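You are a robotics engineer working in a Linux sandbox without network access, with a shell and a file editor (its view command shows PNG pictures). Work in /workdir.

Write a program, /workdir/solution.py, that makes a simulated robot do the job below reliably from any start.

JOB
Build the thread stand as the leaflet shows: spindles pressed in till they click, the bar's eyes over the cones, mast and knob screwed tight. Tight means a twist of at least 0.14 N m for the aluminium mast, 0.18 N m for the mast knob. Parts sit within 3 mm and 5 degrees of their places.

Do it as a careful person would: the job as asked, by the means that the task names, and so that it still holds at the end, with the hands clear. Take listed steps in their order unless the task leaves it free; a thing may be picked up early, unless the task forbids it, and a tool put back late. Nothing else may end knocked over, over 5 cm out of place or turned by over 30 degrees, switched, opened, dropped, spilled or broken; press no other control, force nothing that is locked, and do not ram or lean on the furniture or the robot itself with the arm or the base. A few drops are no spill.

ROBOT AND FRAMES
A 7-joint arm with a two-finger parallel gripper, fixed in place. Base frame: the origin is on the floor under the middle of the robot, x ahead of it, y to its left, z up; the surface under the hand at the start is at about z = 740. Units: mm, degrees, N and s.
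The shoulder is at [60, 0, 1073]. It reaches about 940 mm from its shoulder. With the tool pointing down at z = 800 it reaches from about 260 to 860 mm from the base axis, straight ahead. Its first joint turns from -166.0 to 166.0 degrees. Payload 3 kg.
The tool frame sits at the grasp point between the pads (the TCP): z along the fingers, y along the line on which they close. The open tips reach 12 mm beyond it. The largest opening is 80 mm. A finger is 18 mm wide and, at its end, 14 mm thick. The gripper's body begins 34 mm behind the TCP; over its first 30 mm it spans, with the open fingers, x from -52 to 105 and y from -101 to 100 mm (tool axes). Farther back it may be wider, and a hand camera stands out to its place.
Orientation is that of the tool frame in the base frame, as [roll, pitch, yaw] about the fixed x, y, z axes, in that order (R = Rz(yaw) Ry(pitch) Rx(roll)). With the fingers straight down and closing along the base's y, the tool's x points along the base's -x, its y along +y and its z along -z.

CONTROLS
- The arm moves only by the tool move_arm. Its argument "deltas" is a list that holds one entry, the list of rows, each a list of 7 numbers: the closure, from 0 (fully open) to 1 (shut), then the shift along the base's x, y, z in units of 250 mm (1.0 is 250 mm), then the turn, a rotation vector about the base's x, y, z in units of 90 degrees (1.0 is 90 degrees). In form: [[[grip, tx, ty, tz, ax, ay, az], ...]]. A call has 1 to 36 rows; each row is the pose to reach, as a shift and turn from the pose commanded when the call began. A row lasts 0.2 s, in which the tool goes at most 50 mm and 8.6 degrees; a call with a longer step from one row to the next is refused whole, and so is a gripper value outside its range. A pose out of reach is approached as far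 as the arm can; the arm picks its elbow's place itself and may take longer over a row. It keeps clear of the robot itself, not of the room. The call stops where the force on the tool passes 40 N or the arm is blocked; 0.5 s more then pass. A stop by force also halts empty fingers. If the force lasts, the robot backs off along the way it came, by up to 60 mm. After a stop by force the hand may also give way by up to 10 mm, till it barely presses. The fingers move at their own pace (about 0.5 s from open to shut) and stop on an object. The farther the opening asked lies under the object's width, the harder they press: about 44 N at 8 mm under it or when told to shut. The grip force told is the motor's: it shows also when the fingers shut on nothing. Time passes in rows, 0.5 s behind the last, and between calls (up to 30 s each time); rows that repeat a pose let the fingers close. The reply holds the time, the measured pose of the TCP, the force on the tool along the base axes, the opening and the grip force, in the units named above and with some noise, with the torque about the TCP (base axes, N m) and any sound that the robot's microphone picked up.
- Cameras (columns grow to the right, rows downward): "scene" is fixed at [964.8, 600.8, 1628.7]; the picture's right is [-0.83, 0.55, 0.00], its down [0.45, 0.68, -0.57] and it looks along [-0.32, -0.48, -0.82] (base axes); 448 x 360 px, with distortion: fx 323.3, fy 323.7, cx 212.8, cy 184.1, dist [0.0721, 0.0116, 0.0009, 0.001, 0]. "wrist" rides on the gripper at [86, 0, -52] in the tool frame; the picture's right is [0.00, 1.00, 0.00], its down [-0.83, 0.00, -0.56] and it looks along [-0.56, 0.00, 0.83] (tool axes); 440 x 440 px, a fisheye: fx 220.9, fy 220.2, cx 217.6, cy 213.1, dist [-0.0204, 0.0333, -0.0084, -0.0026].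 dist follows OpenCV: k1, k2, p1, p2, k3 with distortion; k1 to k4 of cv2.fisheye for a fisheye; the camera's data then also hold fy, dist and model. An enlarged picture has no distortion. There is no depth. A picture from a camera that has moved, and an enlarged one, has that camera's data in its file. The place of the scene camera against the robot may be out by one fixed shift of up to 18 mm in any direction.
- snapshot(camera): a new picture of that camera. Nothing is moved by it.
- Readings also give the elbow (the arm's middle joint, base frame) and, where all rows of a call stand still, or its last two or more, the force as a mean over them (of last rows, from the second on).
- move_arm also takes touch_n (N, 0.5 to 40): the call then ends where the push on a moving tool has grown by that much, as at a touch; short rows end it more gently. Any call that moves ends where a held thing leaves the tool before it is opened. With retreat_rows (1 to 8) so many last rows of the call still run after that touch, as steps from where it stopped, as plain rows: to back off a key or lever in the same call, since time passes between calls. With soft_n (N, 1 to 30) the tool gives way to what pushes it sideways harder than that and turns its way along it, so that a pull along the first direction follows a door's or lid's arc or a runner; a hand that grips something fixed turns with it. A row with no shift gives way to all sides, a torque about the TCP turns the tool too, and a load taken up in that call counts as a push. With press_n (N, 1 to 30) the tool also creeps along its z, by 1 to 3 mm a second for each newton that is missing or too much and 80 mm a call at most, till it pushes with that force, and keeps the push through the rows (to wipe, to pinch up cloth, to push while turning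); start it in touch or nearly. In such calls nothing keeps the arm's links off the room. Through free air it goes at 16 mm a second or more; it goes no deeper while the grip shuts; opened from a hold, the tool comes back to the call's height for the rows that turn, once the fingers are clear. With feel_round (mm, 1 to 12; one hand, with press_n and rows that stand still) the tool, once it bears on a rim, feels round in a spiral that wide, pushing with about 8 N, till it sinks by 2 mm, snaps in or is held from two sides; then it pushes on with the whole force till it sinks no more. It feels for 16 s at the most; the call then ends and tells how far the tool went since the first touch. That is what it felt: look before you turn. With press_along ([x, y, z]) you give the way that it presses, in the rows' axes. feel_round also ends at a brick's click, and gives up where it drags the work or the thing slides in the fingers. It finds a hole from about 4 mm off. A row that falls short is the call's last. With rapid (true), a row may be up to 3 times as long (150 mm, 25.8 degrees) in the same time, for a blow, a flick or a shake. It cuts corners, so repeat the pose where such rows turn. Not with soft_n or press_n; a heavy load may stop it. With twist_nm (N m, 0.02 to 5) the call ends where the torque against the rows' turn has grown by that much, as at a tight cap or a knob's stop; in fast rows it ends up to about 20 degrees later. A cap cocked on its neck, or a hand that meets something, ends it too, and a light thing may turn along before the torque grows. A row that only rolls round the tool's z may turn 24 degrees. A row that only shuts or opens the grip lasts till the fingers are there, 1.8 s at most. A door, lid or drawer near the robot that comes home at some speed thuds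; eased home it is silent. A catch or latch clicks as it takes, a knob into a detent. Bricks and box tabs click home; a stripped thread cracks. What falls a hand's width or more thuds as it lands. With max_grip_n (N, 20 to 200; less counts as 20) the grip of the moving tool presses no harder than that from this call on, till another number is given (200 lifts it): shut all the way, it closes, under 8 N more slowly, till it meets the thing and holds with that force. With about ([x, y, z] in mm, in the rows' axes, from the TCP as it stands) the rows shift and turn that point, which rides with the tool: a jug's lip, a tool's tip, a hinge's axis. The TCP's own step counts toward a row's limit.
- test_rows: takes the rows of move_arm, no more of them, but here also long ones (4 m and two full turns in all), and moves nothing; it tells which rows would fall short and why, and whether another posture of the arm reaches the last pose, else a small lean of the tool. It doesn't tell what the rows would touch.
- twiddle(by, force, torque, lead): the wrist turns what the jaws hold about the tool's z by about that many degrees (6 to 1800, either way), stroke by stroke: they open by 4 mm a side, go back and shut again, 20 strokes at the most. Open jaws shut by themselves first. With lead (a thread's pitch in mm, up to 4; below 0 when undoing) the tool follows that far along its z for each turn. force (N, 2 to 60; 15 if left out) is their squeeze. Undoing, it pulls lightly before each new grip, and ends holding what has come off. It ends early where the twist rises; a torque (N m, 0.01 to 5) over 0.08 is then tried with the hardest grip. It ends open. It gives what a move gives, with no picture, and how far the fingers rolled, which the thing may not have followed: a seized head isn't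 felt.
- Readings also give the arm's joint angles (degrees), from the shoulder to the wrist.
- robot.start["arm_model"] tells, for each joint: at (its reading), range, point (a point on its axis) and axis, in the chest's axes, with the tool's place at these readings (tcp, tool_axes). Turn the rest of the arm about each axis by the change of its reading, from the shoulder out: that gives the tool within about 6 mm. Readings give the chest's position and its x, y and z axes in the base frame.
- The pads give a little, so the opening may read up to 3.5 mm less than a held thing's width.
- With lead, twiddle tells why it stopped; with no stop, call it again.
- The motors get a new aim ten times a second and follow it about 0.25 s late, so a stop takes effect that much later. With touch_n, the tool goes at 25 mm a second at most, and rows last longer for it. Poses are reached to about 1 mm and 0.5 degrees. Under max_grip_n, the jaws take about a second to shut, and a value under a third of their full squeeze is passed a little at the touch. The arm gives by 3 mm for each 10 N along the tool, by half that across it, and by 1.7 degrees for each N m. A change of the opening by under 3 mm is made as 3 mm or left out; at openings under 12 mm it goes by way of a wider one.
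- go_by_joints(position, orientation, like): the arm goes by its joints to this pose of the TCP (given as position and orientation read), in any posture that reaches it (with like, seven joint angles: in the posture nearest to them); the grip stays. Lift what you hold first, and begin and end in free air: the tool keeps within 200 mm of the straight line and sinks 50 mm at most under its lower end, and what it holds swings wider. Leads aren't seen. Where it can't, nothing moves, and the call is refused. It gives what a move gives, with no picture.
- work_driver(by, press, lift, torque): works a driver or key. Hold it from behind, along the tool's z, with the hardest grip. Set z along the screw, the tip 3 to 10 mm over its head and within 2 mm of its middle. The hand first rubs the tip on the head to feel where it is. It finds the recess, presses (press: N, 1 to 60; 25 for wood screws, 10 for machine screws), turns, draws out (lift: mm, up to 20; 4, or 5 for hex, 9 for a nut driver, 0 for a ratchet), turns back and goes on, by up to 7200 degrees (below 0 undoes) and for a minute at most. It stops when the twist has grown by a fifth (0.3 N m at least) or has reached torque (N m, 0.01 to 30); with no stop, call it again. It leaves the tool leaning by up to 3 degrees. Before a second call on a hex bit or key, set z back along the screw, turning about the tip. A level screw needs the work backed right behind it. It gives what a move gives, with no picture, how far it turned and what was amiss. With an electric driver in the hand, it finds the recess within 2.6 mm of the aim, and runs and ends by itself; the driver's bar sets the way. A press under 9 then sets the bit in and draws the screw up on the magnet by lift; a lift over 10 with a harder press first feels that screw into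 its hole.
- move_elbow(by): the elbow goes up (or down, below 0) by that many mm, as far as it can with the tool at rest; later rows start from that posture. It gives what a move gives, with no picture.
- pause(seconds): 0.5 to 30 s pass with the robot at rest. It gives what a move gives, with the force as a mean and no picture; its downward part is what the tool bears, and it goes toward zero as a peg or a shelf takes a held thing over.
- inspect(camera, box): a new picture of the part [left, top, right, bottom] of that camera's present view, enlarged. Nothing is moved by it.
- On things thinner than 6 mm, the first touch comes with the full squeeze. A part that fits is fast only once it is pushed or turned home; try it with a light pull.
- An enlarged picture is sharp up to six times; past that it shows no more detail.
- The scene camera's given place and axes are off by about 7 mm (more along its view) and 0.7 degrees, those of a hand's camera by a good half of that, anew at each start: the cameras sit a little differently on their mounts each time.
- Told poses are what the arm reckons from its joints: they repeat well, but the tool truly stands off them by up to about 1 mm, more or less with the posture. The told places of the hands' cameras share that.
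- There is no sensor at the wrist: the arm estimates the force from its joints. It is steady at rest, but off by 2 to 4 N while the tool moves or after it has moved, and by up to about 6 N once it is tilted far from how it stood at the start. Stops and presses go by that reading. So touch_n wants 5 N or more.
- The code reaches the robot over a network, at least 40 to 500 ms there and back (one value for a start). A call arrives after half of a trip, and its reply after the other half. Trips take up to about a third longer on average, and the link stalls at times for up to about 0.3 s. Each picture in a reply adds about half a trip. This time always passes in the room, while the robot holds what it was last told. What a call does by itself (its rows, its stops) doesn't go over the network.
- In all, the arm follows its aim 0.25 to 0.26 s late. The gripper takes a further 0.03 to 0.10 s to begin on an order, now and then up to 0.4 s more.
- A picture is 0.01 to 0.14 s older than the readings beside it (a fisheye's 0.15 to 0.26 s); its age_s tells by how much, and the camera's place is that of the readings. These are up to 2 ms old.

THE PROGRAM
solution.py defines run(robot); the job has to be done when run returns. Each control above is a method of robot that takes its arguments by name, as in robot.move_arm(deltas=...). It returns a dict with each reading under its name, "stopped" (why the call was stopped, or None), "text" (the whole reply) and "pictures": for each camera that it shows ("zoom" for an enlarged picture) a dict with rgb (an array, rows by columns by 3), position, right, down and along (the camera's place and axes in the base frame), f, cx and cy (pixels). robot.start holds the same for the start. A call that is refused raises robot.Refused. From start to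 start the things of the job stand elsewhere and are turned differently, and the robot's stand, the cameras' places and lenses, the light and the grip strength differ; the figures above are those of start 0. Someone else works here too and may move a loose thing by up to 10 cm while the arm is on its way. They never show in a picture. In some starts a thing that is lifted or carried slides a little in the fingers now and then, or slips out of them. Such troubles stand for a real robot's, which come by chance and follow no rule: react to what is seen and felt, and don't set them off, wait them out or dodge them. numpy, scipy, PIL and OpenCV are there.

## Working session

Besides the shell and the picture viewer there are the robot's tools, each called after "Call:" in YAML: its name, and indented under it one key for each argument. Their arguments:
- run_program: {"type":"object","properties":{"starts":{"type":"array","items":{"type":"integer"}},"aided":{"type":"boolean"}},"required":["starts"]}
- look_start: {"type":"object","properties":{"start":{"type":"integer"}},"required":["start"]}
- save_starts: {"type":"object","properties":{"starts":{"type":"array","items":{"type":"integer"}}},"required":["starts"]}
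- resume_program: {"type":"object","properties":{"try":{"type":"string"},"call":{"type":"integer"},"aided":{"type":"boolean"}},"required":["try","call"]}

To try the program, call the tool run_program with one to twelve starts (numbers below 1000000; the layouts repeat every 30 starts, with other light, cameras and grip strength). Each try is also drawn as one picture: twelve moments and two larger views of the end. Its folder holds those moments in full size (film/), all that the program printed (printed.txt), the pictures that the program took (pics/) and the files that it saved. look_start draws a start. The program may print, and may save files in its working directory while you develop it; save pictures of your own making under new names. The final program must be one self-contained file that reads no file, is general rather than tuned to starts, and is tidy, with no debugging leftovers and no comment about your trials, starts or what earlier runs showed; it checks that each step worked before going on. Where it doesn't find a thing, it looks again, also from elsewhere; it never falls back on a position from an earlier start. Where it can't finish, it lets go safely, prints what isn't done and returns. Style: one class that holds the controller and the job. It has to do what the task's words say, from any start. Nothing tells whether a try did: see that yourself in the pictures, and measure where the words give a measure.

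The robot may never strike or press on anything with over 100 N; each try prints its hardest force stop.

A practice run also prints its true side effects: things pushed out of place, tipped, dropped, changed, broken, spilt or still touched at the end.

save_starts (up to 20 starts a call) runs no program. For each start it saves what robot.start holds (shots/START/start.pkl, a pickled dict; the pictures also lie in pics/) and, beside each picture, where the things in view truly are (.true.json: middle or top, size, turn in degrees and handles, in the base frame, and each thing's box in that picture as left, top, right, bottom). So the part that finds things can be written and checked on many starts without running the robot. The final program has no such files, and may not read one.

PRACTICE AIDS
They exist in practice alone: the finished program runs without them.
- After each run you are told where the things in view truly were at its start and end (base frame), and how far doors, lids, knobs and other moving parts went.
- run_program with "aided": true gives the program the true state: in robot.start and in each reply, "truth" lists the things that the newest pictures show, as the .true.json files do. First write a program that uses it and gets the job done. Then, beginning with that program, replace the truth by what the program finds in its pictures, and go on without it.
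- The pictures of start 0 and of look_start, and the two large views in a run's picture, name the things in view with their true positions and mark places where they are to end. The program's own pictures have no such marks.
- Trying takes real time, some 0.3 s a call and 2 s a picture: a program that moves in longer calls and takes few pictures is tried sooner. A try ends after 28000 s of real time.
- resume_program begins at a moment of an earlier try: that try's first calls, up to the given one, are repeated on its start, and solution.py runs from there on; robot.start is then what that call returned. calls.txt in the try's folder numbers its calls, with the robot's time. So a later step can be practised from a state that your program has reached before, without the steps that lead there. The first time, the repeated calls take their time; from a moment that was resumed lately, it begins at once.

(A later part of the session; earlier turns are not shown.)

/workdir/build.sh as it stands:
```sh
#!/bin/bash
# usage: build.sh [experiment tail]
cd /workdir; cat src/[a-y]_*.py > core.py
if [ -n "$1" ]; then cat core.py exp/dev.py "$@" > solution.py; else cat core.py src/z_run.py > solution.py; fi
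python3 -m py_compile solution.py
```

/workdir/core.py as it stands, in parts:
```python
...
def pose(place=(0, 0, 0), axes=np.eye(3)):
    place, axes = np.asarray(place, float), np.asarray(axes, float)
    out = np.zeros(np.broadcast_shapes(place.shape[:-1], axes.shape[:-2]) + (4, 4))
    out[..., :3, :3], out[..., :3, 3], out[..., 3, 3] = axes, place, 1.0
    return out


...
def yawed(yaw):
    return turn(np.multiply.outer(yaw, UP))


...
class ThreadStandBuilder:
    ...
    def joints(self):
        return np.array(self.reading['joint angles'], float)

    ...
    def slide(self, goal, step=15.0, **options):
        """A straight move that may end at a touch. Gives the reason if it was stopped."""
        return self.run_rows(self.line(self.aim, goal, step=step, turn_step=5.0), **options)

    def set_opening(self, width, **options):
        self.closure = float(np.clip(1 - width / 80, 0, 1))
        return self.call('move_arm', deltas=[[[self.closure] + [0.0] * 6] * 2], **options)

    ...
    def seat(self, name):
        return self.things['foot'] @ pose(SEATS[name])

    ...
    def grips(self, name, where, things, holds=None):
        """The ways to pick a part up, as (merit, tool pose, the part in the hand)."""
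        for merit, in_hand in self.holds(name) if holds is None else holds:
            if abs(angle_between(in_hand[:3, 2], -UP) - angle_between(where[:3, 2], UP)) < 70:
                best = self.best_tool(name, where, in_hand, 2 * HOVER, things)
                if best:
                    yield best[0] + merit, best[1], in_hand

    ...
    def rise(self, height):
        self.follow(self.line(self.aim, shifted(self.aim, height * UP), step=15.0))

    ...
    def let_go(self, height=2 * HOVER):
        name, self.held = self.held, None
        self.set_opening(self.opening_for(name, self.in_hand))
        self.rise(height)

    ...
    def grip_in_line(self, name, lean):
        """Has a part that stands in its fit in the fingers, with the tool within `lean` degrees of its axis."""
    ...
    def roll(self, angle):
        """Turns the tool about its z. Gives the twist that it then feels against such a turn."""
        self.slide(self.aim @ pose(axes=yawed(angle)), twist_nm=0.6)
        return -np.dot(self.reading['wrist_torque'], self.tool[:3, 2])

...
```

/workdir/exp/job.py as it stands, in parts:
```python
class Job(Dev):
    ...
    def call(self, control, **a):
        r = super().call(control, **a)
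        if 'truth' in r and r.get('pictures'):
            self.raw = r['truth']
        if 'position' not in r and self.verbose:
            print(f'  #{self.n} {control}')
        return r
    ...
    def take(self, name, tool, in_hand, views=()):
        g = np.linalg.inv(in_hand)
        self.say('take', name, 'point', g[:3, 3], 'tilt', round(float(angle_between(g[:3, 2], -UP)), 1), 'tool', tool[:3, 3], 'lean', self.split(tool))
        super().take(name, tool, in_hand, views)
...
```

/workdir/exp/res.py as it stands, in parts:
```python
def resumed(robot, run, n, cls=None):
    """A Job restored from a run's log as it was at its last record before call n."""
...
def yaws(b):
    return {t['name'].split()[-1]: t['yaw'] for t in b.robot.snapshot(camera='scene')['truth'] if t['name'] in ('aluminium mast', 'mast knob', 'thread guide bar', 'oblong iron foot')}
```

```bash
cd /workdir && sed -n 122,181p runs/023_start14/full.txt | cut -c1-230; ls runs/023_start14; cat runs/023_start14/printed.txt | tail -30
```

```text
[157s cpu 29] MOUNT mast
  #69 move_arm  p[185.0, 638.0, 1033.1] d[-1.2 -0.1 -0.1] F[0.6, 2.0, -1.7] T[-0.47, 0.07, -0.15] w24.7 g0.0 q[85 20 -6 98  2 63 47]
  #70 inspect
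[161s cpu 29] refine mast True [0.55] at [254.01 677.51 843.15] tilt 0.0 yaw 137.5 err [ 0.01  0.51 -0.85] true yaw 138.0
  #71 move_arm  p[292.1, 609.9, 1031.9] d[-1.   0.2 -0.4] F[-1.0, 0.0, 0.3] T[-0.02, -0.28, 0.0] w24.7 g0.1 q[ 69  20   1  97   0  63 -51]
  #72 inspect
[166s cpu 30] refine mast True [0.52, 0.47] at [253.27 677.06 843.99] tilt 0.0 yaw 137.5 err [-0.73  0.06 -0.01] true yaw 138.0
[166s cpu 30] take mast point [  0.  -0. 168.] tilt 0.0 tool [253.27 677.06 915.99] lean (array([-0.,  0.,  0.]), np.float64(-57.45302712100979))
  #73 move_arm  p[292.1, 609.9, 1031.9] d[-0.8  0.1 -0.3] F[-1.01, 0.01, 0.25] T[-0.02, -0.28, 0.0] w36.5 g0.0 q[ 69  20   1  97   0  63 -51]
  #74 move_arm  p[252.6, 677.1, 965.8] d[-0.7  0.  -0.2] F[-0.1, 1.1, -0.1] T[-0.18, 0.05, 0.16] w36.5 g0.1 q[ 72  33   3  87  -2  60 -47]
  #75 inspect
[170s cpu 31] refine mast True [0.52, 0.47, 0.4] at [253.28 677.05 844.01] tilt 0.0 yaw 137.5 err [-0.72  0.05  0.01] true yaw 138.0
  #76 move_arm  p[252.5, 677.2, 955.9] d[-0.8  0.2 -0.1] F[-0.5, -0.2, 0.4] T[-0.02, 0.04, 0.08] w36.5 g0.1 q[ 72  34   3  87  -2  59 -47]
  #77 move_arm {'touch_n': 10} p[252.7, 677.4, 915.8] d[-0.6  0.4 -0.2] F[-1.2, 1.2, 1.2] T[-0.23, 0.0, 0.0] w36.5 g0.1 q[ 72  37   3  88  -3  55 -47]
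  #78 move_arm  p[252.8, 677.4, 916.1] d[-0.3  0.3  0.1] F[-0.82, 1.52, 1.78] T[-0.19, -0.03, -0.18] w23.2 g26.2 q[ 71  37   3  88  -2  55 -47]
  #79 move_arm {'touch_n': 12} p[252.8, 677.4, 965.9] d[-0.3  0.3 -0.1] F[-1.4, 1.4, -1.0] T[-0.36, -0.11, 0.21] w23.2 g26.6 q[ 73  33   2  86  -1  60 -48]
  #80 move_arm  p[439.0, 531.8, 995.7] d[-0.3  0.  -0.2] F[-1.5, 2.1, -0.9] T[-0.21, -0.13, -0.01] w23.2 g26.0 q[ 61  22  -7 100   3  58 -49]
  #81 move_arm  p[567.7, 550.3, 968.0] d[-0.9 -0.2 -0.1] F[-0.9, -0.1, 0.3] T[-0.05, 0.13, 0.1] w23.2 g26.2 q[ 53  43  -8  70   6  67 -49]
  #82 inspect
[185s cpu 32] refine foot True [0.6] at [568.67 549.66 757.5 ] tilt 0.0 yaw 168.7 err [-0.33 -0.34  0.5 ] true yaw 169.0
  #83 inspect
  #84 inspect
       seen 0.27 1 1 [-0.01 -0.28 -0.3 ] [-0.07  0.38 -0.  ]
[185s cpu 32] check_hold mast shift [0. 0. 0.] turn [0. 0. 0.] score 0.43 at [567.88 549.5  895.91] tilt 0.2 yaw -86.4 err [-1.12  0.5  -0.09] true yaw 108.0
[185s cpu 32] lower mast [568.63 550.22 935.09] (array([ 0., -0.,  0.]), np.float64(-86.33454666830683)) foot at [568.67 549.66 757.5 ] tilt 0.0 yaw 168.7 err [-0.33 -0.34  0.5 ] true yaw 169.0
  #85 move_arm  p[568.8, 550.3, 948.8] d[ 0.2  0.1 -0.3] F[0.0, -0.6, 0.0] T[-0.17, -0.05, 0.04] w23.2 g26.2 q[ 52  44  -8  71   6  65 -49]
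  #86 move_arm {'touch_n': 10} p[568.5, 550.7, 935.3] d[-0.1  0.5  4.2] F[-0.3, 4.2, 6.1] T[-0.66, 0.0, 0.13] w23.2 g26.0 q[ 52  45  -7  72   6  64 -49]
  #87 twiddle {'by': 1800, 'force': 20, 'torque': 0.21000000000000002, 'lead': 1.25} p[568.3, 550.4, 934.0] d[0. 0. 0.] F[0.25, -0.27, 0.24] T[0.18, 0.06, 0.11] w36.9 g0.0 q[ 55  46 -11  71   8  64 110] fingers rolled: 1060.0 stro
  #88 twiddle {'by': 1800, 'force': 20, 'torque': 0.21000000000000002, 'lead': 1.25} p[568.4, 549.4, 933.3] d[0. 0. 0.] F[-0.68, 2.6, -0.44] T[-0.12, 0.11, -0.14] w36.1 g0.1 q[ 35  47  18  71 -15  65 -39] fingers rolled: 354.0 str
  #89 move_arm {'twist_nm': 0.6} p[568.4, 549.4, 933.4] d[0.  0.  0.1] F[-0.61, 2.55, -0.45] T[-0.14, 0.14, -0.13] w36.1 g0.1 q[ 35  47  18  71 -15  65 -39]
  #90 move_arm {'twist_nm': 0.6} p[568.4, 549.4, 933.2] d[ 0.   0.  -0.1] F[-0.9, 2.2, 0.1] T[-0.14, -0.03, -0.02] w36.1 g0.1 q[ 36  46  18  71 -15  65 -37]
  #91 move_arm {'twist_nm': 0.6} p[568.5, 549.3, 933.2] d[ 0.1 -0.1 -0.1] F[-1.1, -0.2, -1.1] T[0.09, -0.05, 0.03] w36.1 g0.0 q[ 36  46  17  71 -14  65 -35]
  #92 move_arm {'twist_nm': 0.6} p[568.5, 549.2, 933.0] d[ 0.1 -0.2 -0.3] F[-0.4, 0.3, -0.2] T[-0.11, 0.15, 0.09] w36.1 g0.0 q[ 36  46  17  71 -14  65 -33]
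  #93 move_arm {'twist_nm': 0.6} p[568.6, 549.1, 932.9] d[ 0.2 -0.2 -0.3] F[-0.1, 0.6, 0.7] T[-0.13, 0.11, 0.05] w36.1 g0.1 q[ 36  46  17  71 -14  65 -32]
  #94 move_arm  p[568.4, 549.1, 932.9] d[-0.1 -0.2 -0.2] F[-0.46, 0.45, 0.84] T[-0.13, 0.14, 0.06] w23.6 g25.7 q[ 36  46  17  71 -14  65 -32]
  #95 move_arm {'twist_nm': 0.6} p[568.2, 549.0, 932.9] d[-0.3 -0.3 -0.2] F[0.2, 0.5, 0.2] T[-0.15, 0.22, 0.24] w23.6 g26.1 q[ 36  46  16  71 -13  65 -29]
  #96 move_arm {'twist_nm': 0.6} p[568.2, 548.9, 932.9] d[-0.2 -0.3 -0.2] F[-0.3, -0.1, 0.5] T[-0.13, 0.13, 0.02] w23.6 g26.1 q[ 36  46  16  71 -13  65 -28]
  #97 move_arm {'twist_nm': 0.6} p[568.3, 549.1, 932.9] d[-0.1 -0.  -0.1] F[-2.8, 0.3, -0.5] T[-0.18, 0.23, 0.03] w23.6 g26.2 q[ 37  46  16  71 -13  65 -25]
  #98 move_arm {'twist_nm': 0.6} p[568.2, 549.2, 932.9] d[-0.1  0.1 -0.1] F[-2.0, 1.4, -1.3] T[-0.13, 0.23, 0.21] w23.6 g26.5 q[ 37  46  15  71 -12  65 -22]
  #99 move_arm {'twist_nm': 0.6} p[568.4, 549.3, 932.9] d[ 0.1  0.2 -0.1] F[-1.9, 0.4, -0.6] T[0.06, -0.01, 0.26] w23.6 g26.0 q[ 37  46  15  71 -12  65 -21]
  #100 move_arm {'twist_nm': 0.6} p[568.3, 549.4, 932.9] d[-0.   0.2 -0.1] F[-0.9, 0.4, -0.3] T[0.01, 0.1, 0.12] w23.6 g26.1 q[ 37  46  15  71 -12  65 -20]
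  #101 move_arm {'twist_nm': 0.6} p[568.5, 549.6, 932.9] d[ 0.2  0.4 -0. ] F[-2.7, -1.7, -0.1] T[0.16, 0.05, 0.2] w23.6 g26.5 q[ 38  46  14  71 -12  65 -19]
  #102 move_arm {'twist_nm': 0.6} p[568.3, 549.6, 932.9] d[-0.1  0.3 -0. ] F[-1.2, -1.8, 0.5] T[0.22, 0.14, 0.16] w23.6 g26.7 q[ 38  46  14  70 -12  66 -17]
  #103 move_arm {'twist_nm': 0.6} p[568.2, 549.6, 932.9] d[-0.2  0.2 -0. ] F[-0.7, -1.1, -0.3] T[0.18, 0.05, 0.0] w23.2 g26.8 q[ 38  46  14  71 -12  65 -16]
  #104 move_arm {'twist_nm': 0.6} p[568.5, 549.7, 932.9] d[ 0.2  0.3 -0. ] F[-0.3, -1.2, -0.6] T[0.04, 0.05, -0.01] w23.2 g25.9 q[ 38  46  14  70 -12  66 -15]
  #105 move_arm {'twist_nm': 0.6} p[568.3, 549.6, 932.9] d[-0.1  0.1 -0. ] F[-0.5, -1.0, -0.6] T[-0.08, -0.02, 0.04] w23.2 g25.8 q[ 38  46  14  71 -12  65 -14]
  #106 move_arm {'twist_nm': 0.6} p[568.3, 549.6, 932.9] d[-0.   0.1 -0. ] F[-0.7, -1.2, -0.1] T[0.01, 0.06, 0.04] w23.2 g26.6 q[ 38  46  13  71 -11  65 -13]
  #107 move_arm {'twist_nm': 0.6} p[568.2, 549.5, 932.9] d[-0.1 -0.  -0. ] F[-1.9, -1.2, -0.1] T[-0.16, 0.0, 0.22] w23.2 g26.6 q[ 38  46  13  71 -11  65 -12]
  #108 move_arm {'twist_nm': 0.6} p[568.5, 549.6, 932.9] d[ 0.2  0.1 -0. ] F[-2.4, -0.5, -0.9] T[-0.2, 0.16, 0.5] w23.2 g25.5 q[ 38  46  13  70 -11  66 -11]
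  #109 move_arm {'twist_nm': 0.6} p[568.4, 549.6, 932.9] d[ 0.  0. -0.] F[-2.6, 0.4, -1.6] T[-0.43, 0.25, 0.59] w23.2 g26.5 q[ 39  46  13  71 -11  65 -10]
  #110 move_arm  p[568.6, 549.5, 933.1] d[ 0.2 -0.1  0.2] F[0.06, 0.94, -0.85] T[-0.18, 0.12, 0.05] w36.9 g0.0 q[ 39  46  13  71 -11  65  -9]
  #111 move_arm  p[568.5, 549.0, 983.4] d[ 0.1 -0.6  0.5] F[-1.3, 0.6, -1.7] T[-0.06, -0.24, -0.14] w36.9 g0.1 q[ 39  43  13  68 -10  71 -10]
  #112 move_arm  p[530.1, 481.7, 1047.5] d[ 0.6 -0.2  0.3] F[0.1, 1.4, -2.8] T[-0.17, 0.19, -0.08] w36.9 g0.2 q[ 34  24  14  90  -7  67 -10]
  #113 inspect
[322s cpu 33] refine mast True [0.42] at [567.88 549.33 859.09] tilt 0.0 yaw 168.7 err [-1.12 -0.67  1.09] true yaw 108.0
  #114 move_arm  p[492.3, 569.9, 1048.3] d[0.  0.3 0. ] F[1.4, 0.1, -0.3] T[-0.22, 0.14, -0.07] w36.9 g0.0 q[49 32  6 76 -4 72 70]
  #115 inspect
[326s cpu 34] refine mast True [0.41, 0.39] at [568.31 550.07 858.26] tilt 0.0 yaw 168.7 err [-0.69  0.07  0.26] true yaw 108.0
[326s cpu 34] off_seat mast (np.float64(0.6038947363933136), np.float64(0.00011459665254114654))
[326s cpu 34] MOUNT first holder
calls.txt
film
film.png
full.txt
log.pkl
pics
printed.txt
solution.py
the second holder has been moved. | the bar does not sit in its place. | Not done: knob.
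```

```bash
cd /workdir && cat exp/res.py exp/dev.py exp/x.py; head -3 runs/023_start14/calls.txt; sed -n '283,288p' runs/023_start14/calls.txt | cut -c1-200; grep -h twiddle runs/02[0-3]*/full.txt | sed -E "s/.*'torque': ([0-9.]{4}).*fingers rolled: ([0-9.]+) strokes: ([0-9]+)(.{0,10}).*/\1 \2 \3 \4/" | tr '\n' ';' | head -c 6000
```

```text
def resumed(robot, run, n, cls=None):
    """A Job restored from a run's log as it was at its last record before call n."""
    import glob
    D = pickle.load(open(glob.glob(f'/workdir/runs/{run}*/log.pkl')[0], 'rb'))
    now = robot.start
    class Proxy:
        start = D['start']
        def __getattr__(self, k): return getattr(robot, k)
    b = (cls or Job)(Proxy())
    e = [e for e in D['saved'] if e['n'] <= n][-1]
    b.things = dict(e['things']); b.camera_error = e['error'].copy(); b.held = e['held']; b.in_hand = e['in_hand']; b.built = list(e['built'])
    b.picked = e.get('picked') and Pick(*e['picked']); b.misses = e.get('misses', 0)
    b.floor = TABLE; b.calibrated = True; b.n = n
    surveys = [s['views'] for s in D['saved'] if s['what'] == 'survey' and s['n'] <= n]
    b.first_overviews, b.overviews = surveys[0], surveys[-1]
    b.reading = now; b.aim = b.tool
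    b.closure = 1.0 if now['finger_force'] > 5 else float(np.clip(1 - now['gripper_width'] / 80, 0, 1))
    return b
def yaws(b):
    return {t['name'].split()[-1]: t['yaw'] for t in b.robot.snapshot(camera='scene')['truth'] if t['name'] in ('aluminium mast', 'mast knob', 'thread guide bar', 'oblong iron foot')}


import pickle, time
from PIL import Image
np.set_printoptions(precision=2, suppress=True, linewidth=170)
class Dev(ThreadStandBuilder):
    verbose = True
    n = 0
    def call(self, control, **a):
        r = super().call(control, **a)
        self.n += 1
        if self.verbose and 'position' in r:
            known = ('clock', 'position', 'orientation', 'force', 'wrist_torque', 'gripper_width', 'finger_force', 'joint angles', 'elbow', 'chest', 'mean force', 'joints allow')
            extra = [l for l in r['text'].splitlines() if not l.startswith(known)]
            print(f"  #{self.n} {control} { {k: v for k, v in a.items() if k != 'deltas'} or ''} p{r['position']} d{np.round(np.array(r['position']) - self.aim[:3, 3] - (250 * np.array(a['deltas'][0][-1][1:4]) if 'deltas' in a and not r['stopped'] and 'press_n' not in a else 0), 1)} F{r.get('mean force', r['force'])} T{r['wrist_torque']} w{r['gripper_width']} g{r['finger_force']} q{np.round(r['joint angles']).astype(int)}", *extra)
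        return r
    def truth(self):
        return self.call('snapshot', camera='scene')['truth']
    def shot(self, name, P=None, size=100, camera='wrist'):
        if P is None:
            pic = self.call('snapshot', camera=camera)['pictures'][camera]
        else:
            c = self.robot.start['pictures'][camera]
            if camera == 'wrist':
                l = (np.array(P) - self.tool[:3, 3]) @ self.tool[:3, :3] - CAMERA_AT
                v = np.array([l[1], l @ [-0.8265, 0, -0.5629], l @ CAMERA_ALONG]); r = np.hypot(v[0], v[1]) + 1e-9
                uv = v[:2] / r * np.arctan2(r, v[2])
            else:
                l = np.array(P) - c['position']; v = np.array([l @ c['right'], l @ c['down'], l @ c['along']]); uv = v[:2] / v[2]
            u = uv * c['f'] + (c['cx'], c['cy']); h = size / 2 / np.linalg.norm(v) * c['f']
            H, W = c['rgb'].shape[:2]
            pic = self.call('inspect', camera=camera, box=[int(max(0, u[0] - h)), int(max(0, u[1] - h)), int(min(W, u[0] + h)), int(min(H, u[1] + h))])['pictures']['zoom']
        d = dict(pic); d['tool'] = self.tool; d['w'] = self.opening
        pickle.dump(d, open(name + '.pkl', 'wb')); Image.fromarray(pic['rgb']).save(name + '.png')
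NAMES={'oblong iron foot':'foot','red thread cone':'red cone','blue thread cone':'blue cone','thread guide bar':'bar','aluminium mast':'mast','mast knob':'knob','thread stand leaflet':'leaflet','mast board':'rack','cone board':'tray','wooden spindle':'spindle','cone holder':'holder'}
def truth_poses(tr):
    out={}
    for t in tr:
        n=NAMES.get(t['name'])
        if not n: continue
        R=yawed(float(t['yaw'])); c=np.array(t['centre']); h=t['size'][2]
        if n in('spindle','holder'):
            if any(k.endswith(n) and np.linalg.norm(apply(v,[[0,0,h/2]])[0]-c)<8 for k,v in out.items()): continue
            n=('second ' if 'first '+n in out else 'first ')+n
        out[n]=pose(c-R@[0,96.5 if n=='leaflet' else 0,h/2],R)
    return out


class Flipper(Dropper):
    def run(self):
        self.attempt(self.prepare)
        name = 'first spindle'
        views = self.locate(name)
        holds = [h for h in self.holds(name) if 55 < angle_between(h[1][:3, 2], -UP) < 80 and np.linalg.inv(h[1])[0, 3] ** 2 > 50]
        grips = sorted(self.grips(name, self.things[name], self.things, holds), key=lambda g: -g[0])
        where, index, tool = next(self.parkings(name, [g[2] for g in grips]))
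        self.pick_up(name, *grips[index][1:], views)
        self.put_down(tool)
        top = self.things[name][:3, 2].copy()
        self.say('RESULT true top', top)
        look = self.lookalikes
        self.lookalikes = lambda n, v: self.things[n][None]
        self.things[name] = self.things[name] @ pose((0, 0, 105), turn([180.0, 0, 0]))
        ok = self.attempt(self.mount, name, tries=3)
        self.say('RESULT flipped spindle', ok, self.heard)
        self.lookalikes = look
        if ok: self.built.append(name); self.move_built()
        for name in ('second spindle', 'mast'):
            if self.attempt(self.mount, name, tries=5):
                self.built.append(name); self.move_built()
        print('RESULT built', self.built)


def run(robot):
    logged(Flipper(robot, ['second spindle', 'mast']))
1 4.5 s move_arm
2 9.1 s move_arm
3 9.2 s inspect
283 664.5 s move_arm
284 733.7 s twiddle
285 793.2 s twiddle
286 816.5 s twiddle
287 817.6 s move_arm
288 818.6 s move_arm
0.21 1080.0 7 ;0.21 312.0 4  stopped: ;0.25 1180.0 7 ;0.25 890.0 6 ;0.25 64.0 4  stopped: ;0.21 1080.0 7 ;0.21 312.0 4  stopped: ;0.21 1080.0 7 ;0.21 344.0 5  stopped: ;0.25 1010.0 7 ;0.25 1060.0 7 ;0.25 87.0 3  stopped: ;0.21 1060.0 7 ;0.21 354.0 5  stopped: ;0.25 1110.0 7 ;0.25 900.0 6 ;0.25 135.0 3  stopped: ;0.25 0.0 2  stopped: ;0.25 0.0 2  stopped: ;0.25 0.0 2  stopped: ;0.25 2.0 2  stopped: ;0.25 2.0 2  stopped: ;0.21 1170.0 7 ;0.21 267.0 4  stopped: ;0.25 1060.0 7 ;0.25 900.0 6 ;0.25 175.0 4  stopped: ;0.21 980.0 6 ;0.21 456.0 5  stopped: ;0.21 1030.0 7 ;0.21 389.0 5  stopped: ;0.25 930.0 6 ;0.25 900.0 6 ;0.25 326.0 4  stopped: ;0.21 1060.0 7 ;0.21 355.0 5  stopped: ;0.25 960.0 6 ;0.25 900.0 6 ;0.25 287.0 4  stopped: ;
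```

```bash
cd /workdir && cat > exp/x.py <<'EOF'

def run(robot):
    b = resumed(robot, '023_start14', 285)
    b.verbose = False
    b.held = None
    print('start', yaws(b), b.joints)
    b.roll(-100.0)
    idle = np.mean([b.roll(2.0) for _ in range(6)][1:])
    print('idle', idle, yaws(b))
    b.set_opening(0)
    b.roll(100.0)
    print('100', yaws(b))
    total = 100
    for i in range(22):
        t = b.roll(3.0) - idle; total += 3
        print(total, round(t, 2), yaws(b))
        if t > 0.5: break
    print('back')
    for i in range(10):
        t = b.roll(-4.0) - idle; total -= 4
        print(total, round(t, 2), yaws(b))
    print('forward')
    for i in range(16):
        t = b.roll(4.0) - idle; total += 4
        print(total, round(t, 2), yaws(b))
        if t > 0.5: break
    b.set_opening(44)
    print(yaws(b))
    b.rise(50)
EOF
./build.sh exp/job.py exp/res.py exp/x.py
```

```text
(no output)
```

Call:
resume_program:
  try: "023_start14"
  call: 285
  aided: true

```text
start 14: the program ran to its end; ended at 872 s after 113 calls; force stops 0; side effects: none; picture: runs/024_start14/film.png
truly, at the start (base frame, mm): oblong iron foot middle [569.0, 550.0, 757.0], turned 169.0 degrees; cone holder middle [672.0, 141.0, 756.0], turned -23.0 degrees; red thread cone middle [578.0, 256.0, 792.0], turned -25.0 degrees; cone holder middle [667.0, 395.0, 764.0], turned -104.0 degrees; blue thread cone middle [695.0, 260.0, 800.0], turned 55.0 degrees; thread guide bar middle [379.0, 685.0, 760.0], turned 138.0 degrees; wooden spindle middle [352.0, 588.0, 800.0], turned 138.0 degrees; wooden spindle middle [307.0, 629.0, 800.0], turned 138.0 degrees; aluminium mast middle [254.0, 677.0, 844.0], turned 138.0 degrees; mast knob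 middle [182.0, 666.0, 748.0], turned -80.0 degrees; orange t-shirt middle [777.0, 79.0, 746.0], its own corners (two of the hem, then the upper outer ends) [[561.0, -28.0, 742.0], [565.0, -29.0, 756.0], [851.0, 148.0, 749.0], [871.0, 142.0, 748.0]], the middle of its top edge [980.0, 164.0, 749.0], 47% lying open; thread stand leaflet middle [342.0, 264.0, 873.0], turned 131.0 degrees
truly, at the end (base frame, mm): oblong iron foot middle [569.0, 550.0, 757.0], turned 169.0 degrees; cone holder middle [626.0, 538.0, 786.0], turned -30.0 degrees; red thread cone middle [626.0, 539.0, 825.0], turned -66.0 degrees; cone holder middle [513.0, 561.0, 786.0], turned 6.0 degrees; blue thread cone middle [513.0, 561.0, 825.0], turned 59.0 degrees; thread guide bar middle [569.0, 550.0, 941.0], turned -176.0 degrees; wooden spindle middle [512.0, 561.0, 809.0], turned 127.0 degrees; aluminium mast middle [569.0, 550.0, 858.0], turned 109.0 degrees; mast knob middle [569.0, 550.0, 953.0], turned -82.0 degrees; cone board middle [689.0, 322.0, 744.0], turned 135.0 degrees; mast board middle [330.0, 669.0, 754.0], turned 138.0 degrees; thread stand leaflet middle [342.0, 264.0, 873.0], turned 131.0 degrees
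st': 108.0, 'knob': -83.0}
145 0.07 {'foot': 169.0, 'bar': -176.0, 'mast': 108.0, 'knob': -83.0}
148 0.07 {'foot': 169.0, 'bar': -176.0, 'mast': 108.0, 'knob': -83.0}
151 0.07 {'foot': 169.0, 'bar': -176.0, 'mast': 108.0, 'knob': -83.0}
154 0.08 {'foot': 169.0, 'bar': -176.0, 'mast': 108.0, 'knob': -83.0}
157 0.07 {'foot': 169.0, 'bar': -176.0, 'mast': 108.0, 'knob': -83.0}
160 0.08 {'foot': 169.0, 'bar': -176.0, 'mast': 108.0, 'knob': -83.0}
163 0.08 {'foot': 169.0, 'bar': -176.0, 'mast': 108.0, 'knob': -83.0}
166 0.08 {'foot': 169.0, 'bar': -176.0, 'mast': 108.0, 'knob': -83.0}
back
162 -0.08 {'foot': 169.0, 'bar': -176.0, 'mast': 108.0, 'knob': -79.0}
158 -0.01 {'foot': 169.0, 'bar': -176.0, 'mast': 108.0, 'knob': -75.0}
154 -0.17 {'foot': 169.0, 'bar': -176.0, 'mast': 109.0, 'knob': -71.0}
150 -0.09 {'foot': 169.0, 'bar': -176.0, 'mast': 109.0, 'knob': -66.0}
146 -0.01 {'foot': 169.0, 'bar': -176.0, 'mast': 109.0, 'knob': -62.0}
142 0.16 {'foot': 169.0, 'bar': -176.0, 'mast': 109.0, 'knob': -58.0}
138 0.1 {'foot': 169.0, 'bar': -176.0, 'mast': 109.0, 'knob': -55.0}
134 0.03 {'foot': 169.0, 'bar': -176.0, 'mast': 109.0, 'knob': -50.0}
130 -0.08 {'foot': 169.0, 'bar': -176.0, 'mast': 109.0, 'knob': -47.0}
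126 -0.09 {'foot': 169.0, 'bar': -176.0, 'mast': 109.0, 'knob': -42.0}
forward
130 -0.16 {'foot': 169.0, 'bar': -176.0, 'mast': 109.0, 'knob': -46.0}
134 -0.02 {'foot': 169.0, 'bar': -176.0, 'mast': 109.0, 'knob': -50.0}
138 -0.13 {'foot': 169.0, 'bar': -176.0, 'mast': 109.0, 'knob': -54.0}
142 0.01 {'foot': 169.0, 'bar': -176.0, 'mast': 109.0, 'knob': -58.0}
146 -0.18 {'foot': 169.0, 'bar': -176.0, 'mast': 109.0, 'knob': -62.0}
150 -0.05 {'foot': 169.0, 'bar': -176.0, 'mast': 109.0, 'knob': -66.0}
154 -0.12 {'foot': 169.0, 'bar': -176.0, 'mast': 109.0, 'knob': -70.0}
158 0.04 {'foot': 169.0, 'bar': -176.0, 'mast': 109.0, 'knob': -74.0}
162 0.04 {'foot': 169.0, 'bar': -176.0, 'mast': 109.0, 'knob': -78.0}
166 -0.03 {'foot': 169.0, 'bar': -176.0, 'mast': 109.0, 'knob': -82.0}
170 -0.03 {'foot': 169.0, 'bar': -176.0, 'mast': 109.0, 'knob': -82.0}
174 -0.03 {'foot': 169.0, 'bar': -176.0, 'mast': 109.0, 'knob': -82.0}
178 -0.02 {'foot': 169.0, 'bar': -176.0, 'mast': 109.0, 'knob': -82.0}
182 -0.03 {'foot': 169.0, 'bar': -176.0, 'mast': 109.0, 'knob': -82.0}
186 -0.03 {'foot': 169.0, 'bar': -176.0, 'mast': 109.0, 'knob': -82.0}
190 -0.02 {'foot': 169.0, 'bar': -176.0, 'mast': 109.0, 'knob': -82.0}
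{'foot': 169.0, 'bar': -176.0, 'mast': 109.0, 'knob': -82.0}
```

```bash
cd /workdir && head -24 runs/024_start14/printed.txt; grep -n "def roll" -A5 src/g_handle.py; tail -20 runs/024_start14/calls.txt
```

```text
start {'foot': 169.0, 'bar': -177.0, 'mast': 108.0, 'knob': 49.0} [ 50.   43.   -4.1  70.5   3.6  66.5 102.2]
idle 0.0855210694266814 {'foot': 169.0, 'bar': -177.0, 'mast': 108.0, 'knob': 49.0}
100 {'foot': 169.0, 'bar': -176.0, 'mast': 109.0, 'knob': -52.0}
103 -0.07 {'foot': 169.0, 'bar': -176.0, 'mast': 108.0, 'knob': -55.0}
106 -0.07 {'foot': 169.0, 'bar': -176.0, 'mast': 108.0, 'knob': -58.0}
109 0.08 {'foot': 169.0, 'bar': -176.0, 'mast': 108.0, 'knob': -61.0}
112 -0.12 {'foot': 169.0, 'bar': -176.0, 'mast': 108.0, 'knob': -64.0}
115 -0.21 {'foot': 169.0, 'bar': -176.0, 'mast': 108.0, 'knob': -67.0}
118 0.01 {'foot': 169.0, 'bar': -176.0, 'mast': 108.0, 'knob': -70.0}
121 -0.06 {'foot': 169.0, 'bar': -176.0, 'mast': 108.0, 'knob': -73.0}
124 -0.17 {'foot': 169.0, 'bar': -176.0, 'mast': 108.0, 'knob': -76.0}
127 0.02 {'foot': 168.0, 'bar': -176.0, 'mast': 108.0, 'knob': -80.0}
130 0.05 {'foot': 168.0, 'bar': -176.0, 'mast': 108.0, 'knob': -83.0}
133 0.06 {'foot': 168.0, 'bar': -176.0, 'mast': 108.0, 'knob': -83.0}
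136 0.06 {'foot': 168.0, 'bar': -176.0, 'mast': 108.0, 'knob': -83.0}
139 0.07 {'foot': 168.0, 'bar': -176.0, 'mast': 108.0, 'knob': -83.0}
142 0.07 {'foot': 169.0, 'bar': -176.0, 'mast': 108.0, 'knob': -83.0}
145 0.07 {'foot': 169.0, 'bar': -176.0, 'mast': 108.0, 'knob': -83.0}
148 0.07 {'foot': 169.0, 'bar': -176.0, 'mast': 108.0, 'knob': -83.0}
151 0.07 {'foot': 169.0, 'bar': -176.0, 'mast': 108.0, 'knob': -83.0}
154 0.08 {'foot': 169.0, 'bar': -176.0, 'mast': 108.0, 'knob': -83.0}
157 0.07 {'foot': 169.0, 'bar': -176.0, 'mast': 108.0, 'knob': -83.0}
160 0.08 {'foot': 169.0, 'bar': -176.0, 'mast': 108.0, 'knob': -83.0}
163 0.08 {'foot': 169.0, 'bar': -176.0, 'mast': 108.0, 'knob': -83.0}
191:    def roll(self, angle):
192-        """Turns the tool about its z. Gives the twist that it then feels against such a turn."""
193-        self.slide(self.aim @ pose(axes=yawed(angle)), twist_nm=0.6)
194-        return -np.dot(self.reading['wrist_torque'], self.tool[:3, 2])
195-
196-    def last_turn(self, name):
379 859.3 s snapshot
380 860.4 s move_arm
381 860.5 s snapshot
382 861.6 s move_arm
383 861.7 s snapshot
384 862.6 s move_arm
385 862.7 s snapshot
386 863.7 s move_arm
387 863.8 s snapshot
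388 864.7 s move_arm
389 864.8 s snapshot
390 865.7 s move_arm
391 865.8 s snapshot
392 866.7 s move_arm
393 866.8 s snapshot
394 867.7 s move_arm
395 867.8 s snapshot
396 870.7 s move_arm
397 870.9 s snapshot
398 872.0 s move_arm
```

```bash
cd /workdir && cat > exp/x.py <<'EOF'

def run(robot):
    b = resumed(robot, '023_start14', 283)
    b.held = None
    print('start', yaws(b), b.joints, b.joint_range[6])
    for i in range(12):
        r = b.call('twiddle', by=160, force=20, torque=0.25, lead=1.0)
        print(yaws(b))
    b.rise(50)
EOF
./build.sh exp/job.py exp/res.py exp/x.py
```

```text
(no output)
```

Call:
resume_program:
  try: "023_start14"
  call: 283
  aided: true

```text
start 14: the program ran to its end; ended at 907 s after 26 calls; force stops 0; side effects: none; picture: runs/025_start14/film.png
truly, at the start (base frame, mm): oblong iron foot middle [569.0, 550.0, 757.0], turned 169.0 degrees; cone holder middle [672.0, 141.0, 756.0], turned -23.0 degrees; red thread cone middle [578.0, 256.0, 792.0], turned -25.0 degrees; cone holder middle [667.0, 395.0, 764.0], turned -104.0 degrees; blue thread cone middle [695.0, 260.0, 800.0], turned 55.0 degrees; thread guide bar middle [379.0, 685.0, 760.0], turned 138.0 degrees; wooden spindle middle [352.0, 588.0, 800.0], turned 138.0 degrees; wooden spindle middle [307.0, 629.0, 800.0], turned 138.0 degrees; aluminium mast middle [254.0, 677.0, 844.0], turned 138.0 degrees; mast knob middle [182.0, 666.0, 748.0], turned -80.0 degrees; orange t-shirt middle [777.0, 79.0, 746.0], its own corners (two of the hem, then the upper outer ends) [[561.0, -28.0, 742.0], [565.0, -29.0, 756.0], [851.0, 148.0, 749.0], [871.0, 142.0, 748.0]], the middle of its top edge [980.0, 164.0, 749.0], 47% lying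 open; thread stand leaflet middle [342.0, 264.0, 873.0], turned 131.0 degrees
truly, at the end (base frame, mm): oblong iron foot middle [569.0, 550.0, 757.0], turned 169.0 degrees; cone holder middle [626.0, 538.0, 786.0], turned -30.0 degrees; red thread cone middle [626.0, 538.0, 825.0], turned -66.0 degrees; cone holder middle [513.0, 561.0, 786.0], turned 6.0 degrees; blue thread cone middle [513.0, 561.0, 825.0], turned 59.0 degrees; thread guide bar middle [569.0, 550.0, 941.0], turned 169.0 degrees; wooden spindle middle [513.0, 561.0, 809.0], turned 127.0 degrees; aluminium mast middle [569.0, 550.0, 858.0], turned 108.0 degrees; mast knob middle [569.0, 550.0, 954.0], turned 137.0 degrees; cone board middle [689.0, 322.0, 744.0], turned 135.0 degrees; mast board middle [330.0, 669.0, 754.0], turned 138.0 degrees; thread stand leaflet middle [342.0, 264.0, 873.0], turned 131.0 degrees
0.87, 0.0, 0.35] T[-0.02, -0.02, -0.08] w44.5 g0.1 q[46 43  2 70 -3 67 55] fingers rolled: 160.0 strokes: 3
{'foot': 169.0, 'bar': 169.0, 'mast': 108.0, 'knob': -22.0}
  #288 twiddle {'by': 160, 'force': 20, 'torque': 0.25, 'lead': 1.0} p[568.3, 550.0, 965.6] d[0. 0. 0.] F[0.05, 2.41, -0.3] T[-0.26, 0.1, -0.08] w44.5 g0.0 q[50 43 -4 70  2 68 93] fingers rolled: 160.0 strokes: 2
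{'foot': 169.0, 'bar': 169.0, 'mast': 108.0, 'knob': 178.0}
  #289 twiddle {'by': 160, 'force': 20, 'torque': 0.25, 'lead': 1.0} p[568.4, 550.2, 965.6] d[0. 0. 0.] F[0.04, 0.23, -0.94] T[-0.04, 0.03, -0.03] w44.5 g0.1 q[47 44  0 69 -1 68 74] fingers rolled: 160.0 strokes: 3
{'foot': 169.0, 'bar': 169.0, 'mast': 108.0, 'knob': 18.0}
  #290 twiddle {'by': 160, 'force': 20, 'torque': 0.25, 'lead': 1.0} p[568.9, 550.1, 964.7] d[0. 0. 0.] F[-0.62, 0.17, -2.21] T[-0.13, 0.0, 0.11] w44.5 g0.1 q[45 44  4 68 -3 69 56] fingers rolled: 160.0 strokes: 3
{'foot': 169.0, 'bar': 169.0, 'mast': 108.0, 'knob': -142.0}
  #291 twiddle {'by': 160, 'force': 20, 'torque': 0.25, 'lead': 1.0} p[568.7, 550.3, 964.4] d[0. 0. 0.] F[0.78, 0.07, -1.65] T[-0.04, 0.13, -0.01] w44.5 g0.0 q[49 44 -2 69  2 68 94] fingers rolled: 160.0 strokes: 2
{'foot': 169.0, 'bar': 169.0, 'mast': 108.0, 'knob': 58.0}
  #292 twiddle {'by': 160, 'force': 20, 'torque': 0.25, 'lead': 1.0} p[568.5, 550.4, 964.0] d[0. 0. 0.] F[-0.28, 0.94, -0.82] T[-0.27, -0.08, -0.08] w44.5 g0.1 q[46 44  1 69 -1 68 75] fingers rolled: 160.0 strokes: 3
{'foot': 169.0, 'bar': 169.0, 'mast': 108.0, 'knob': -103.0}
  #293 twiddle {'by': 160, 'force': 20, 'torque': 0.25, 'lead': 1.0} p[568.6, 550.1, 963.3] d[0. 0. 0.] F[-0.92, 1.37, -1.57] T[-0.19, -0.14, 0.05] w44.5 g0.1 q[44 44  4 69 -3 68 56] fingers rolled: 160.0 strokes: 3
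{'foot': 169.0, 'bar': 169.0, 'mast': 108.0, 'knob': 97.0}
  #294 twiddle {'by': 160, 'force': 20, 'torque': 0.25, 'lead': 1.0} p[568.9, 550.1, 963.1] d[0. 0. 0.] F[-0.37, 0.42, 0.01] T[-0.08, 0.09, -0.03] w44.5 g0.1 q[48 44 -2 69  2 68 94] fingers rolled: 160.0 strokes: 2
{'foot': 169.0, 'bar': 169.0, 'mast': 108.0, 'knob': -62.0}
  #295 twiddle {'by': 160, 'force': 20, 'torque': 0.25, 'lead': 1.0} p[568.5, 550.2, 962.3] d[0. 0. 0.] F[-0.14, 0.49, -0.72] T[-0.04, 0.0, -0.15] w44.5 g0.0 q[46 43  2 70  0 67 75] fingers rolled: 160.0 strokes: 3
{'foot': 169.0, 'bar': 169.0, 'mast': 108.0, 'knob': 137.0}
  #296 move_arm  p[568.6, 550.1, 1011.8] d[ 0.1 -0.1 -0.5] F[-1.7, 0.2, 0.0] T[-0.08, -0.12, 0.1] w44.5 g0.2 q[46 41  2 66  0 73 75]
```

```bash
cd /workdir && cat > exp/x.py <<'EOF'

def run(robot):
    b = resumed(robot, '023_start14', 323)
    b.verbose = False
    b.held = None
    print('start', yaws(b), b.joints, b.joint_range[6])
    holds = [h for h in b.holds('bar') if abs(np.linalg.inv(h[1])[0, 3]) > 30]
    merit, tool, in_hand = max(b.grips('bar', b.things['bar'], b.things, holds), key=lambda g: g[0])
    print(np.linalg.inv(in_hand))
    b.take('bar', tool, in_hand)
    axis = b.seat('bar')
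    def swing_by(a):
        goal = axis @ pose(axes=yawed(a)) @ np.linalg.inv(axis) @ b.aim
        st = b.slide(goal, twist_nm=2.0)
        F, T = np.array(b.reading['force']), np.array(b.reading['wrist_torque'])
        print(a, round((T + np.cross((b.tool - axis)[:3, 3] / 1000, F))[2], 2), F, yaws(b), st or '')
    for a in [-3.0] * 9 + [3.0] * 4: swing_by(a)
    b.let_go()
    print(yaws(b))
    b.in_hand = None
    b.grip_in_line('knob', 2.5)
    print('knob', b.joints[6], yaws(b))
    for i in range(8):
        print(round(b.roll(-4.0), 2), yaws(b))
    b.let_go()
EOF
./build.sh exp/job.py exp/res.py exp/x.py
```

```text
(no output)
```

Call:
resume_program:
  try: "023_start14"
  call: 323
  aided: true

```text
start 14: the program ran to its end; ended at 924 s after 62 calls; force stops 0; side effects: none; picture: runs/026_start14/film.png
truly, at the start (base frame, mm): oblong iron foot middle [569.0, 550.0, 757.0], turned 169.0 degrees; cone holder middle [672.0, 141.0, 756.0], turned -23.0 degrees; red thread cone middle [578.0, 256.0, 792.0], turned -25.0 degrees; cone holder middle [667.0, 395.0, 764.0], turned -104.0 degrees; blue thread cone middle [695.0, 260.0, 800.0], turned 55.0 degrees; thread guide bar middle [379.0, 685.0, 760.0], turned 138.0 degrees; wooden spindle middle [352.0, 588.0, 800.0], turned 138.0 degrees; wooden spindle middle [307.0, 629.0, 800.0], turned 138.0 degrees; aluminium mast middle [254.0, 677.0, 844.0], turned 138.0 degrees; mast knob middle [182.0, 666.0, 748.0], turned -80.0 degrees; orange t-shirt middle [777.0, 79.0, 746.0], its own corners (two of the hem, then the upper outer ends) [[561.0, -28.0, 742.0], [565.0, -29.0, 756.0], [851.0, 148.0, 749.0], [871.0, 142.0, 748.0]], the middle of its top edge [980.0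, 164.0, 749.0], 47% lying open; thread stand leaflet middle [342.0, 264.0, 873.0], turned 131.0 degrees
truly, at the end (base frame, mm): oblong iron foot middle [569.0, 550.0, 757.0], turned 168.0 degrees; cone holder middle [625.0, 537.0, 786.0], turned -31.0 degrees; red thread cone middle [625.0, 537.0, 825.0], turned -67.0 degrees; cone holder middle [513.0, 562.0, 786.0], turned 5.0 degrees; blue thread cone middle [513.0, 562.0, 825.0], turned 58.0 degrees; thread guide bar middle [569.0, 551.0, 941.0], turned -150.0 degrees; wooden spindle middle [626.0, 538.0, 809.0], turned 125.0 degrees; wooden spindle middle [512.0, 562.0, 809.0], turned 126.0 degrees; aluminium mast middle [569.0, 550.0, 858.0], turned 139.0 degrees; mast knob middle [569.0, 550.0, 953.0], turned -75.0 degrees; cone board middle [689.0, 322.0, 744.0], turned 135.0 degrees; mast board middle [330.0, 669.0, 754.0], turned 138.0 degrees; thread stand leaflet middle [342.0, 264.0, 873.0], turned 131.0 degrees
start {'foot': 169.0, 'bar': -177.0, 'mast': 108.0, 'knob': -102.0} [42.8 32.2  8.4 73.3 -4.6 74.7 35.9] [-209.  119.]
[[  1.   0.   0. -48.]
 [ -0.  -1.  -0.  -0.]
 [ -0.  -0.  -1.  14.]
 [  0.   0.   0.   1.]]
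[864s cpu 2] take bar point [-48.  -0.  14.] tilt 0.0 tool [520.46 547.77 950.76] lean (array([-0.,  0.,  0.]), np.float64(3.37757559403754))
-3.0 1.13 [-1.6 -5.6  2.9] {'foot': 169.0, 'bar': -177.0, 'mast': 108.0, 'knob': -102.0} 
-3.0 0.85 [-0.7 -6.7  3.2] {'foot': 169.0, 'bar': -177.0, 'mast': 108.0, 'knob': -102.0} 
-3.0 1.08 [ 0.7 -7.3  4.7] {'foot': 168.0, 'bar': -177.0, 'mast': 108.0, 'knob': -102.0} 
-3.0 1.2 [ 1.1 -6.5  5.7] {'foot': 168.0, 'bar': -177.0, 'mast': 108.0, 'knob': -103.0} 
-3.0 1.13 [ 2.1 -5.7  5.8] {'foot': 168.0, 'bar': -178.0, 'mast': 108.0, 'knob': -103.0} 
-3.0 1.08 [ 2.  -6.5  6.5] {'foot': 168.0, 'bar': -178.0, 'mast': 108.0, 'knob': -104.0} 
-3.0 1.23 [ 0.9 -6.9  6.6] {'foot': 168.0, 'bar': -180.0, 'mast': 108.0, 'knob': -105.0} 
-3.0 1.28 [-2.3 -6.5  7.6] {'foot': 168.0, 'bar': 180.0, 'mast': 108.0, 'knob': -106.0} 
-3.0 1.15 [ 0.5 -7.6  8.1] {'foot': 168.0, 'bar': 179.0, 'mast': 108.0, 'knob': -106.0} 
3.0 0.55 [ 1.6 -3.9  4.3] {'foot': 168.0, 'bar': 178.0, 'mast': 108.0, 'knob': -107.0} 
3.0 0.54 [ 2.7 -5.2  4.9] {'foot': 168.0, 'bar': 178.0, 'mast': 108.0, 'knob': -107.0} 
3.0 0.53 [ 0.  -4.4  4.8] {'foot': 168.0, 'bar': 178.0, 'mast': 108.0, 'knob': -107.0} 
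3.0 0.69 [-1.7 -4.7  2.9] {'foot': 168.0, 'bar': 178.0, 'mast': 108.0, 'knob': -107.0} 
{'foot': 168.0, 'bar': 178.0, 'mast': 108.0, 'knob': -107.0}
[901s cpu 2] take knob point [ 0. -0. 15.] tilt 0.0 tool [567.89 550.32 960.04] lean (array([ 0., -0.,  0.]), np.float64(-21.401147849283557))
knob -104.9 {'foot': 168.0, 'bar': 178.0, 'mast': 108.0, 'knob': -107.0}
-0.07 {'foot': 168.0, 'bar': -178.0, 'mast': 111.0, 'knob': -103.0}
-0.23 {'foot': 168.0, 'bar': -174.0, 'mast': 115.0, 'knob': -99.0}
0.18 {'foot': 168.0, 'bar': -170.0, 'mast': 119.0, 'knob': -95.0}
-0.02 {'foot': 168.0, 'bar': -166.0, 'mast': 123.0, 'knob': -91.0}
0.19 {'foot': 168.0, 'bar': -162.0, 'mast': 127.0, 'knob': -87.0}
0.1 {'foot': 168.0, 'bar': -158.0, 'mast': 131.0, 'knob': -83.0}
0.09 {'foot': 168.0, 'bar': -154.0, 'mast': 135.0, 'knob': -79.0}
-0.1 {'foot': 168.0, 'bar': -150.0, 'mast': 139.0, 'knob': -75.0}
```

```bash
cd /workdir && cat runs/026_start14/printed.txt
```

```text
start {'foot': 169.0, 'bar': -177.0, 'mast': 108.0, 'knob': -102.0} [42.8 32.2  8.4 73.3 -4.6 74.7 35.9] [-209.  119.]
[[  1.   0.   0. -48.]
 [ -0.  -1.  -0.  -0.]
 [ -0.  -0.  -1.  14.]
 [  0.   0.   0.   1.]]
[864s cpu 2] take bar point [-48.  -0.  14.] tilt 0.0 tool [520.46 547.77 950.76] lean (array([-0.,  0.,  0.]), np.float64(3.37757559403754))
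-3.0 1.13 [-1.6 -5.6  2.9] {'foot': 169.0, 'bar': -177.0, 'mast': 108.0, 'knob': -102.0} 
-3.0 0.85 [-0.7 -6.7  3.2] {'foot': 169.0, 'bar': -177.0, 'mast': 108.0, 'knob': -102.0} 
-3.0 1.08 [ 0.7 -7.3  4.7] {'foot': 168.0, 'bar': -177.0, 'mast': 108.0, 'knob': -102.0} 
-3.0 1.2 [ 1.1 -6.5  5.7] {'foot': 168.0, 'bar': -177.0, 'mast': 108.0, 'knob': -103.0} 
-3.0 1.13 [ 2.1 -5.7  5.8] {'foot': 168.0, 'bar': -178.0, 'mast': 108.0, 'knob': -103.0} 
-3.0 1.08 [ 2.  -6.5  6.5] {'foot': 168.0, 'bar': -178.0, 'mast': 108.0, 'knob': -104.0} 
-3.0 1.23 [ 0.9 -6.9  6.6] {'foot': 168.0, 'bar': -180.0, 'mast': 108.0, 'knob': -105.0} 
-3.0 1.28 [-2.3 -6.5  7.6] {'foot': 168.0, 'bar': 180.0, 'mast': 108.0, 'knob': -106.0} 
-3.0 1.15 [ 0.5 -7.6  8.1] {'foot': 168.0, 'bar': 179.0, 'mast': 108.0, 'knob': -106.0} 
3.0 0.55 [ 1.6 -3.9  4.3] {'foot': 168.0, 'bar': 178.0, 'mast': 108.0, 'knob': -107.0} 
3.0 0.54 [ 2.7 -5.2  4.9] {'foot': 168.0, 'bar': 178.0, 'mast': 108.0, 'knob': -107.0} 
3.0 0.53 [ 0.  -4.4  4.8] {'foot': 168.0, 'bar': 178.0, 'mast': 108.0, 'knob': -107.0} 
3.0 0.69 [-1.7 -4.7  2.9] {'foot': 168.0, 'bar': 178.0, 'mast': 108.0, 'knob': -107.0} 
{'foot': 168.0, 'bar': 178.0, 'mast': 108.0, 'knob': -107.0}
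[901s cpu 2] take knob point [ 0. -0. 15.] tilt 0.0 tool [567.89 550.32 960.04] lean (array([ 0., -0.,  0.]), np.float64(-21.401147849283557))
knob -104.9 {'foot': 168.0, 'bar': 178.0, 'mast': 108.0, 'knob': -107.0}
-0.07 {'foot': 168.0, 'bar': -178.0, 'mast': 111.0, 'knob': -103.0}
-0.23 {'foot': 168.0, 'bar': -174.0, 'mast': 115.0, 'knob': -99.0}
0.18 {'foot': 168.0, 'bar': -170.0, 'mast': 119.0, 'knob': -95.0}
-0.02 {'foot': 168.0, 'bar': -166.0, 'mast': 123.0, 'knob': -91.0}
0.19 {'foot': 168.0, 'bar': -162.0, 'mast': 127.0, 'knob': -87.0}
0.1 {'foot': 168.0, 'bar': -158.0, 'mast': 131.0, 'knob': -83.0}
0.09 {'foot': 168.0, 'bar': -154.0, 'mast': 135.0, 'knob': -79.0}
-0.1 {'foot': 168.0, 'bar': -150.0, 'mast': 139.0, 'knob': -75.0}
```

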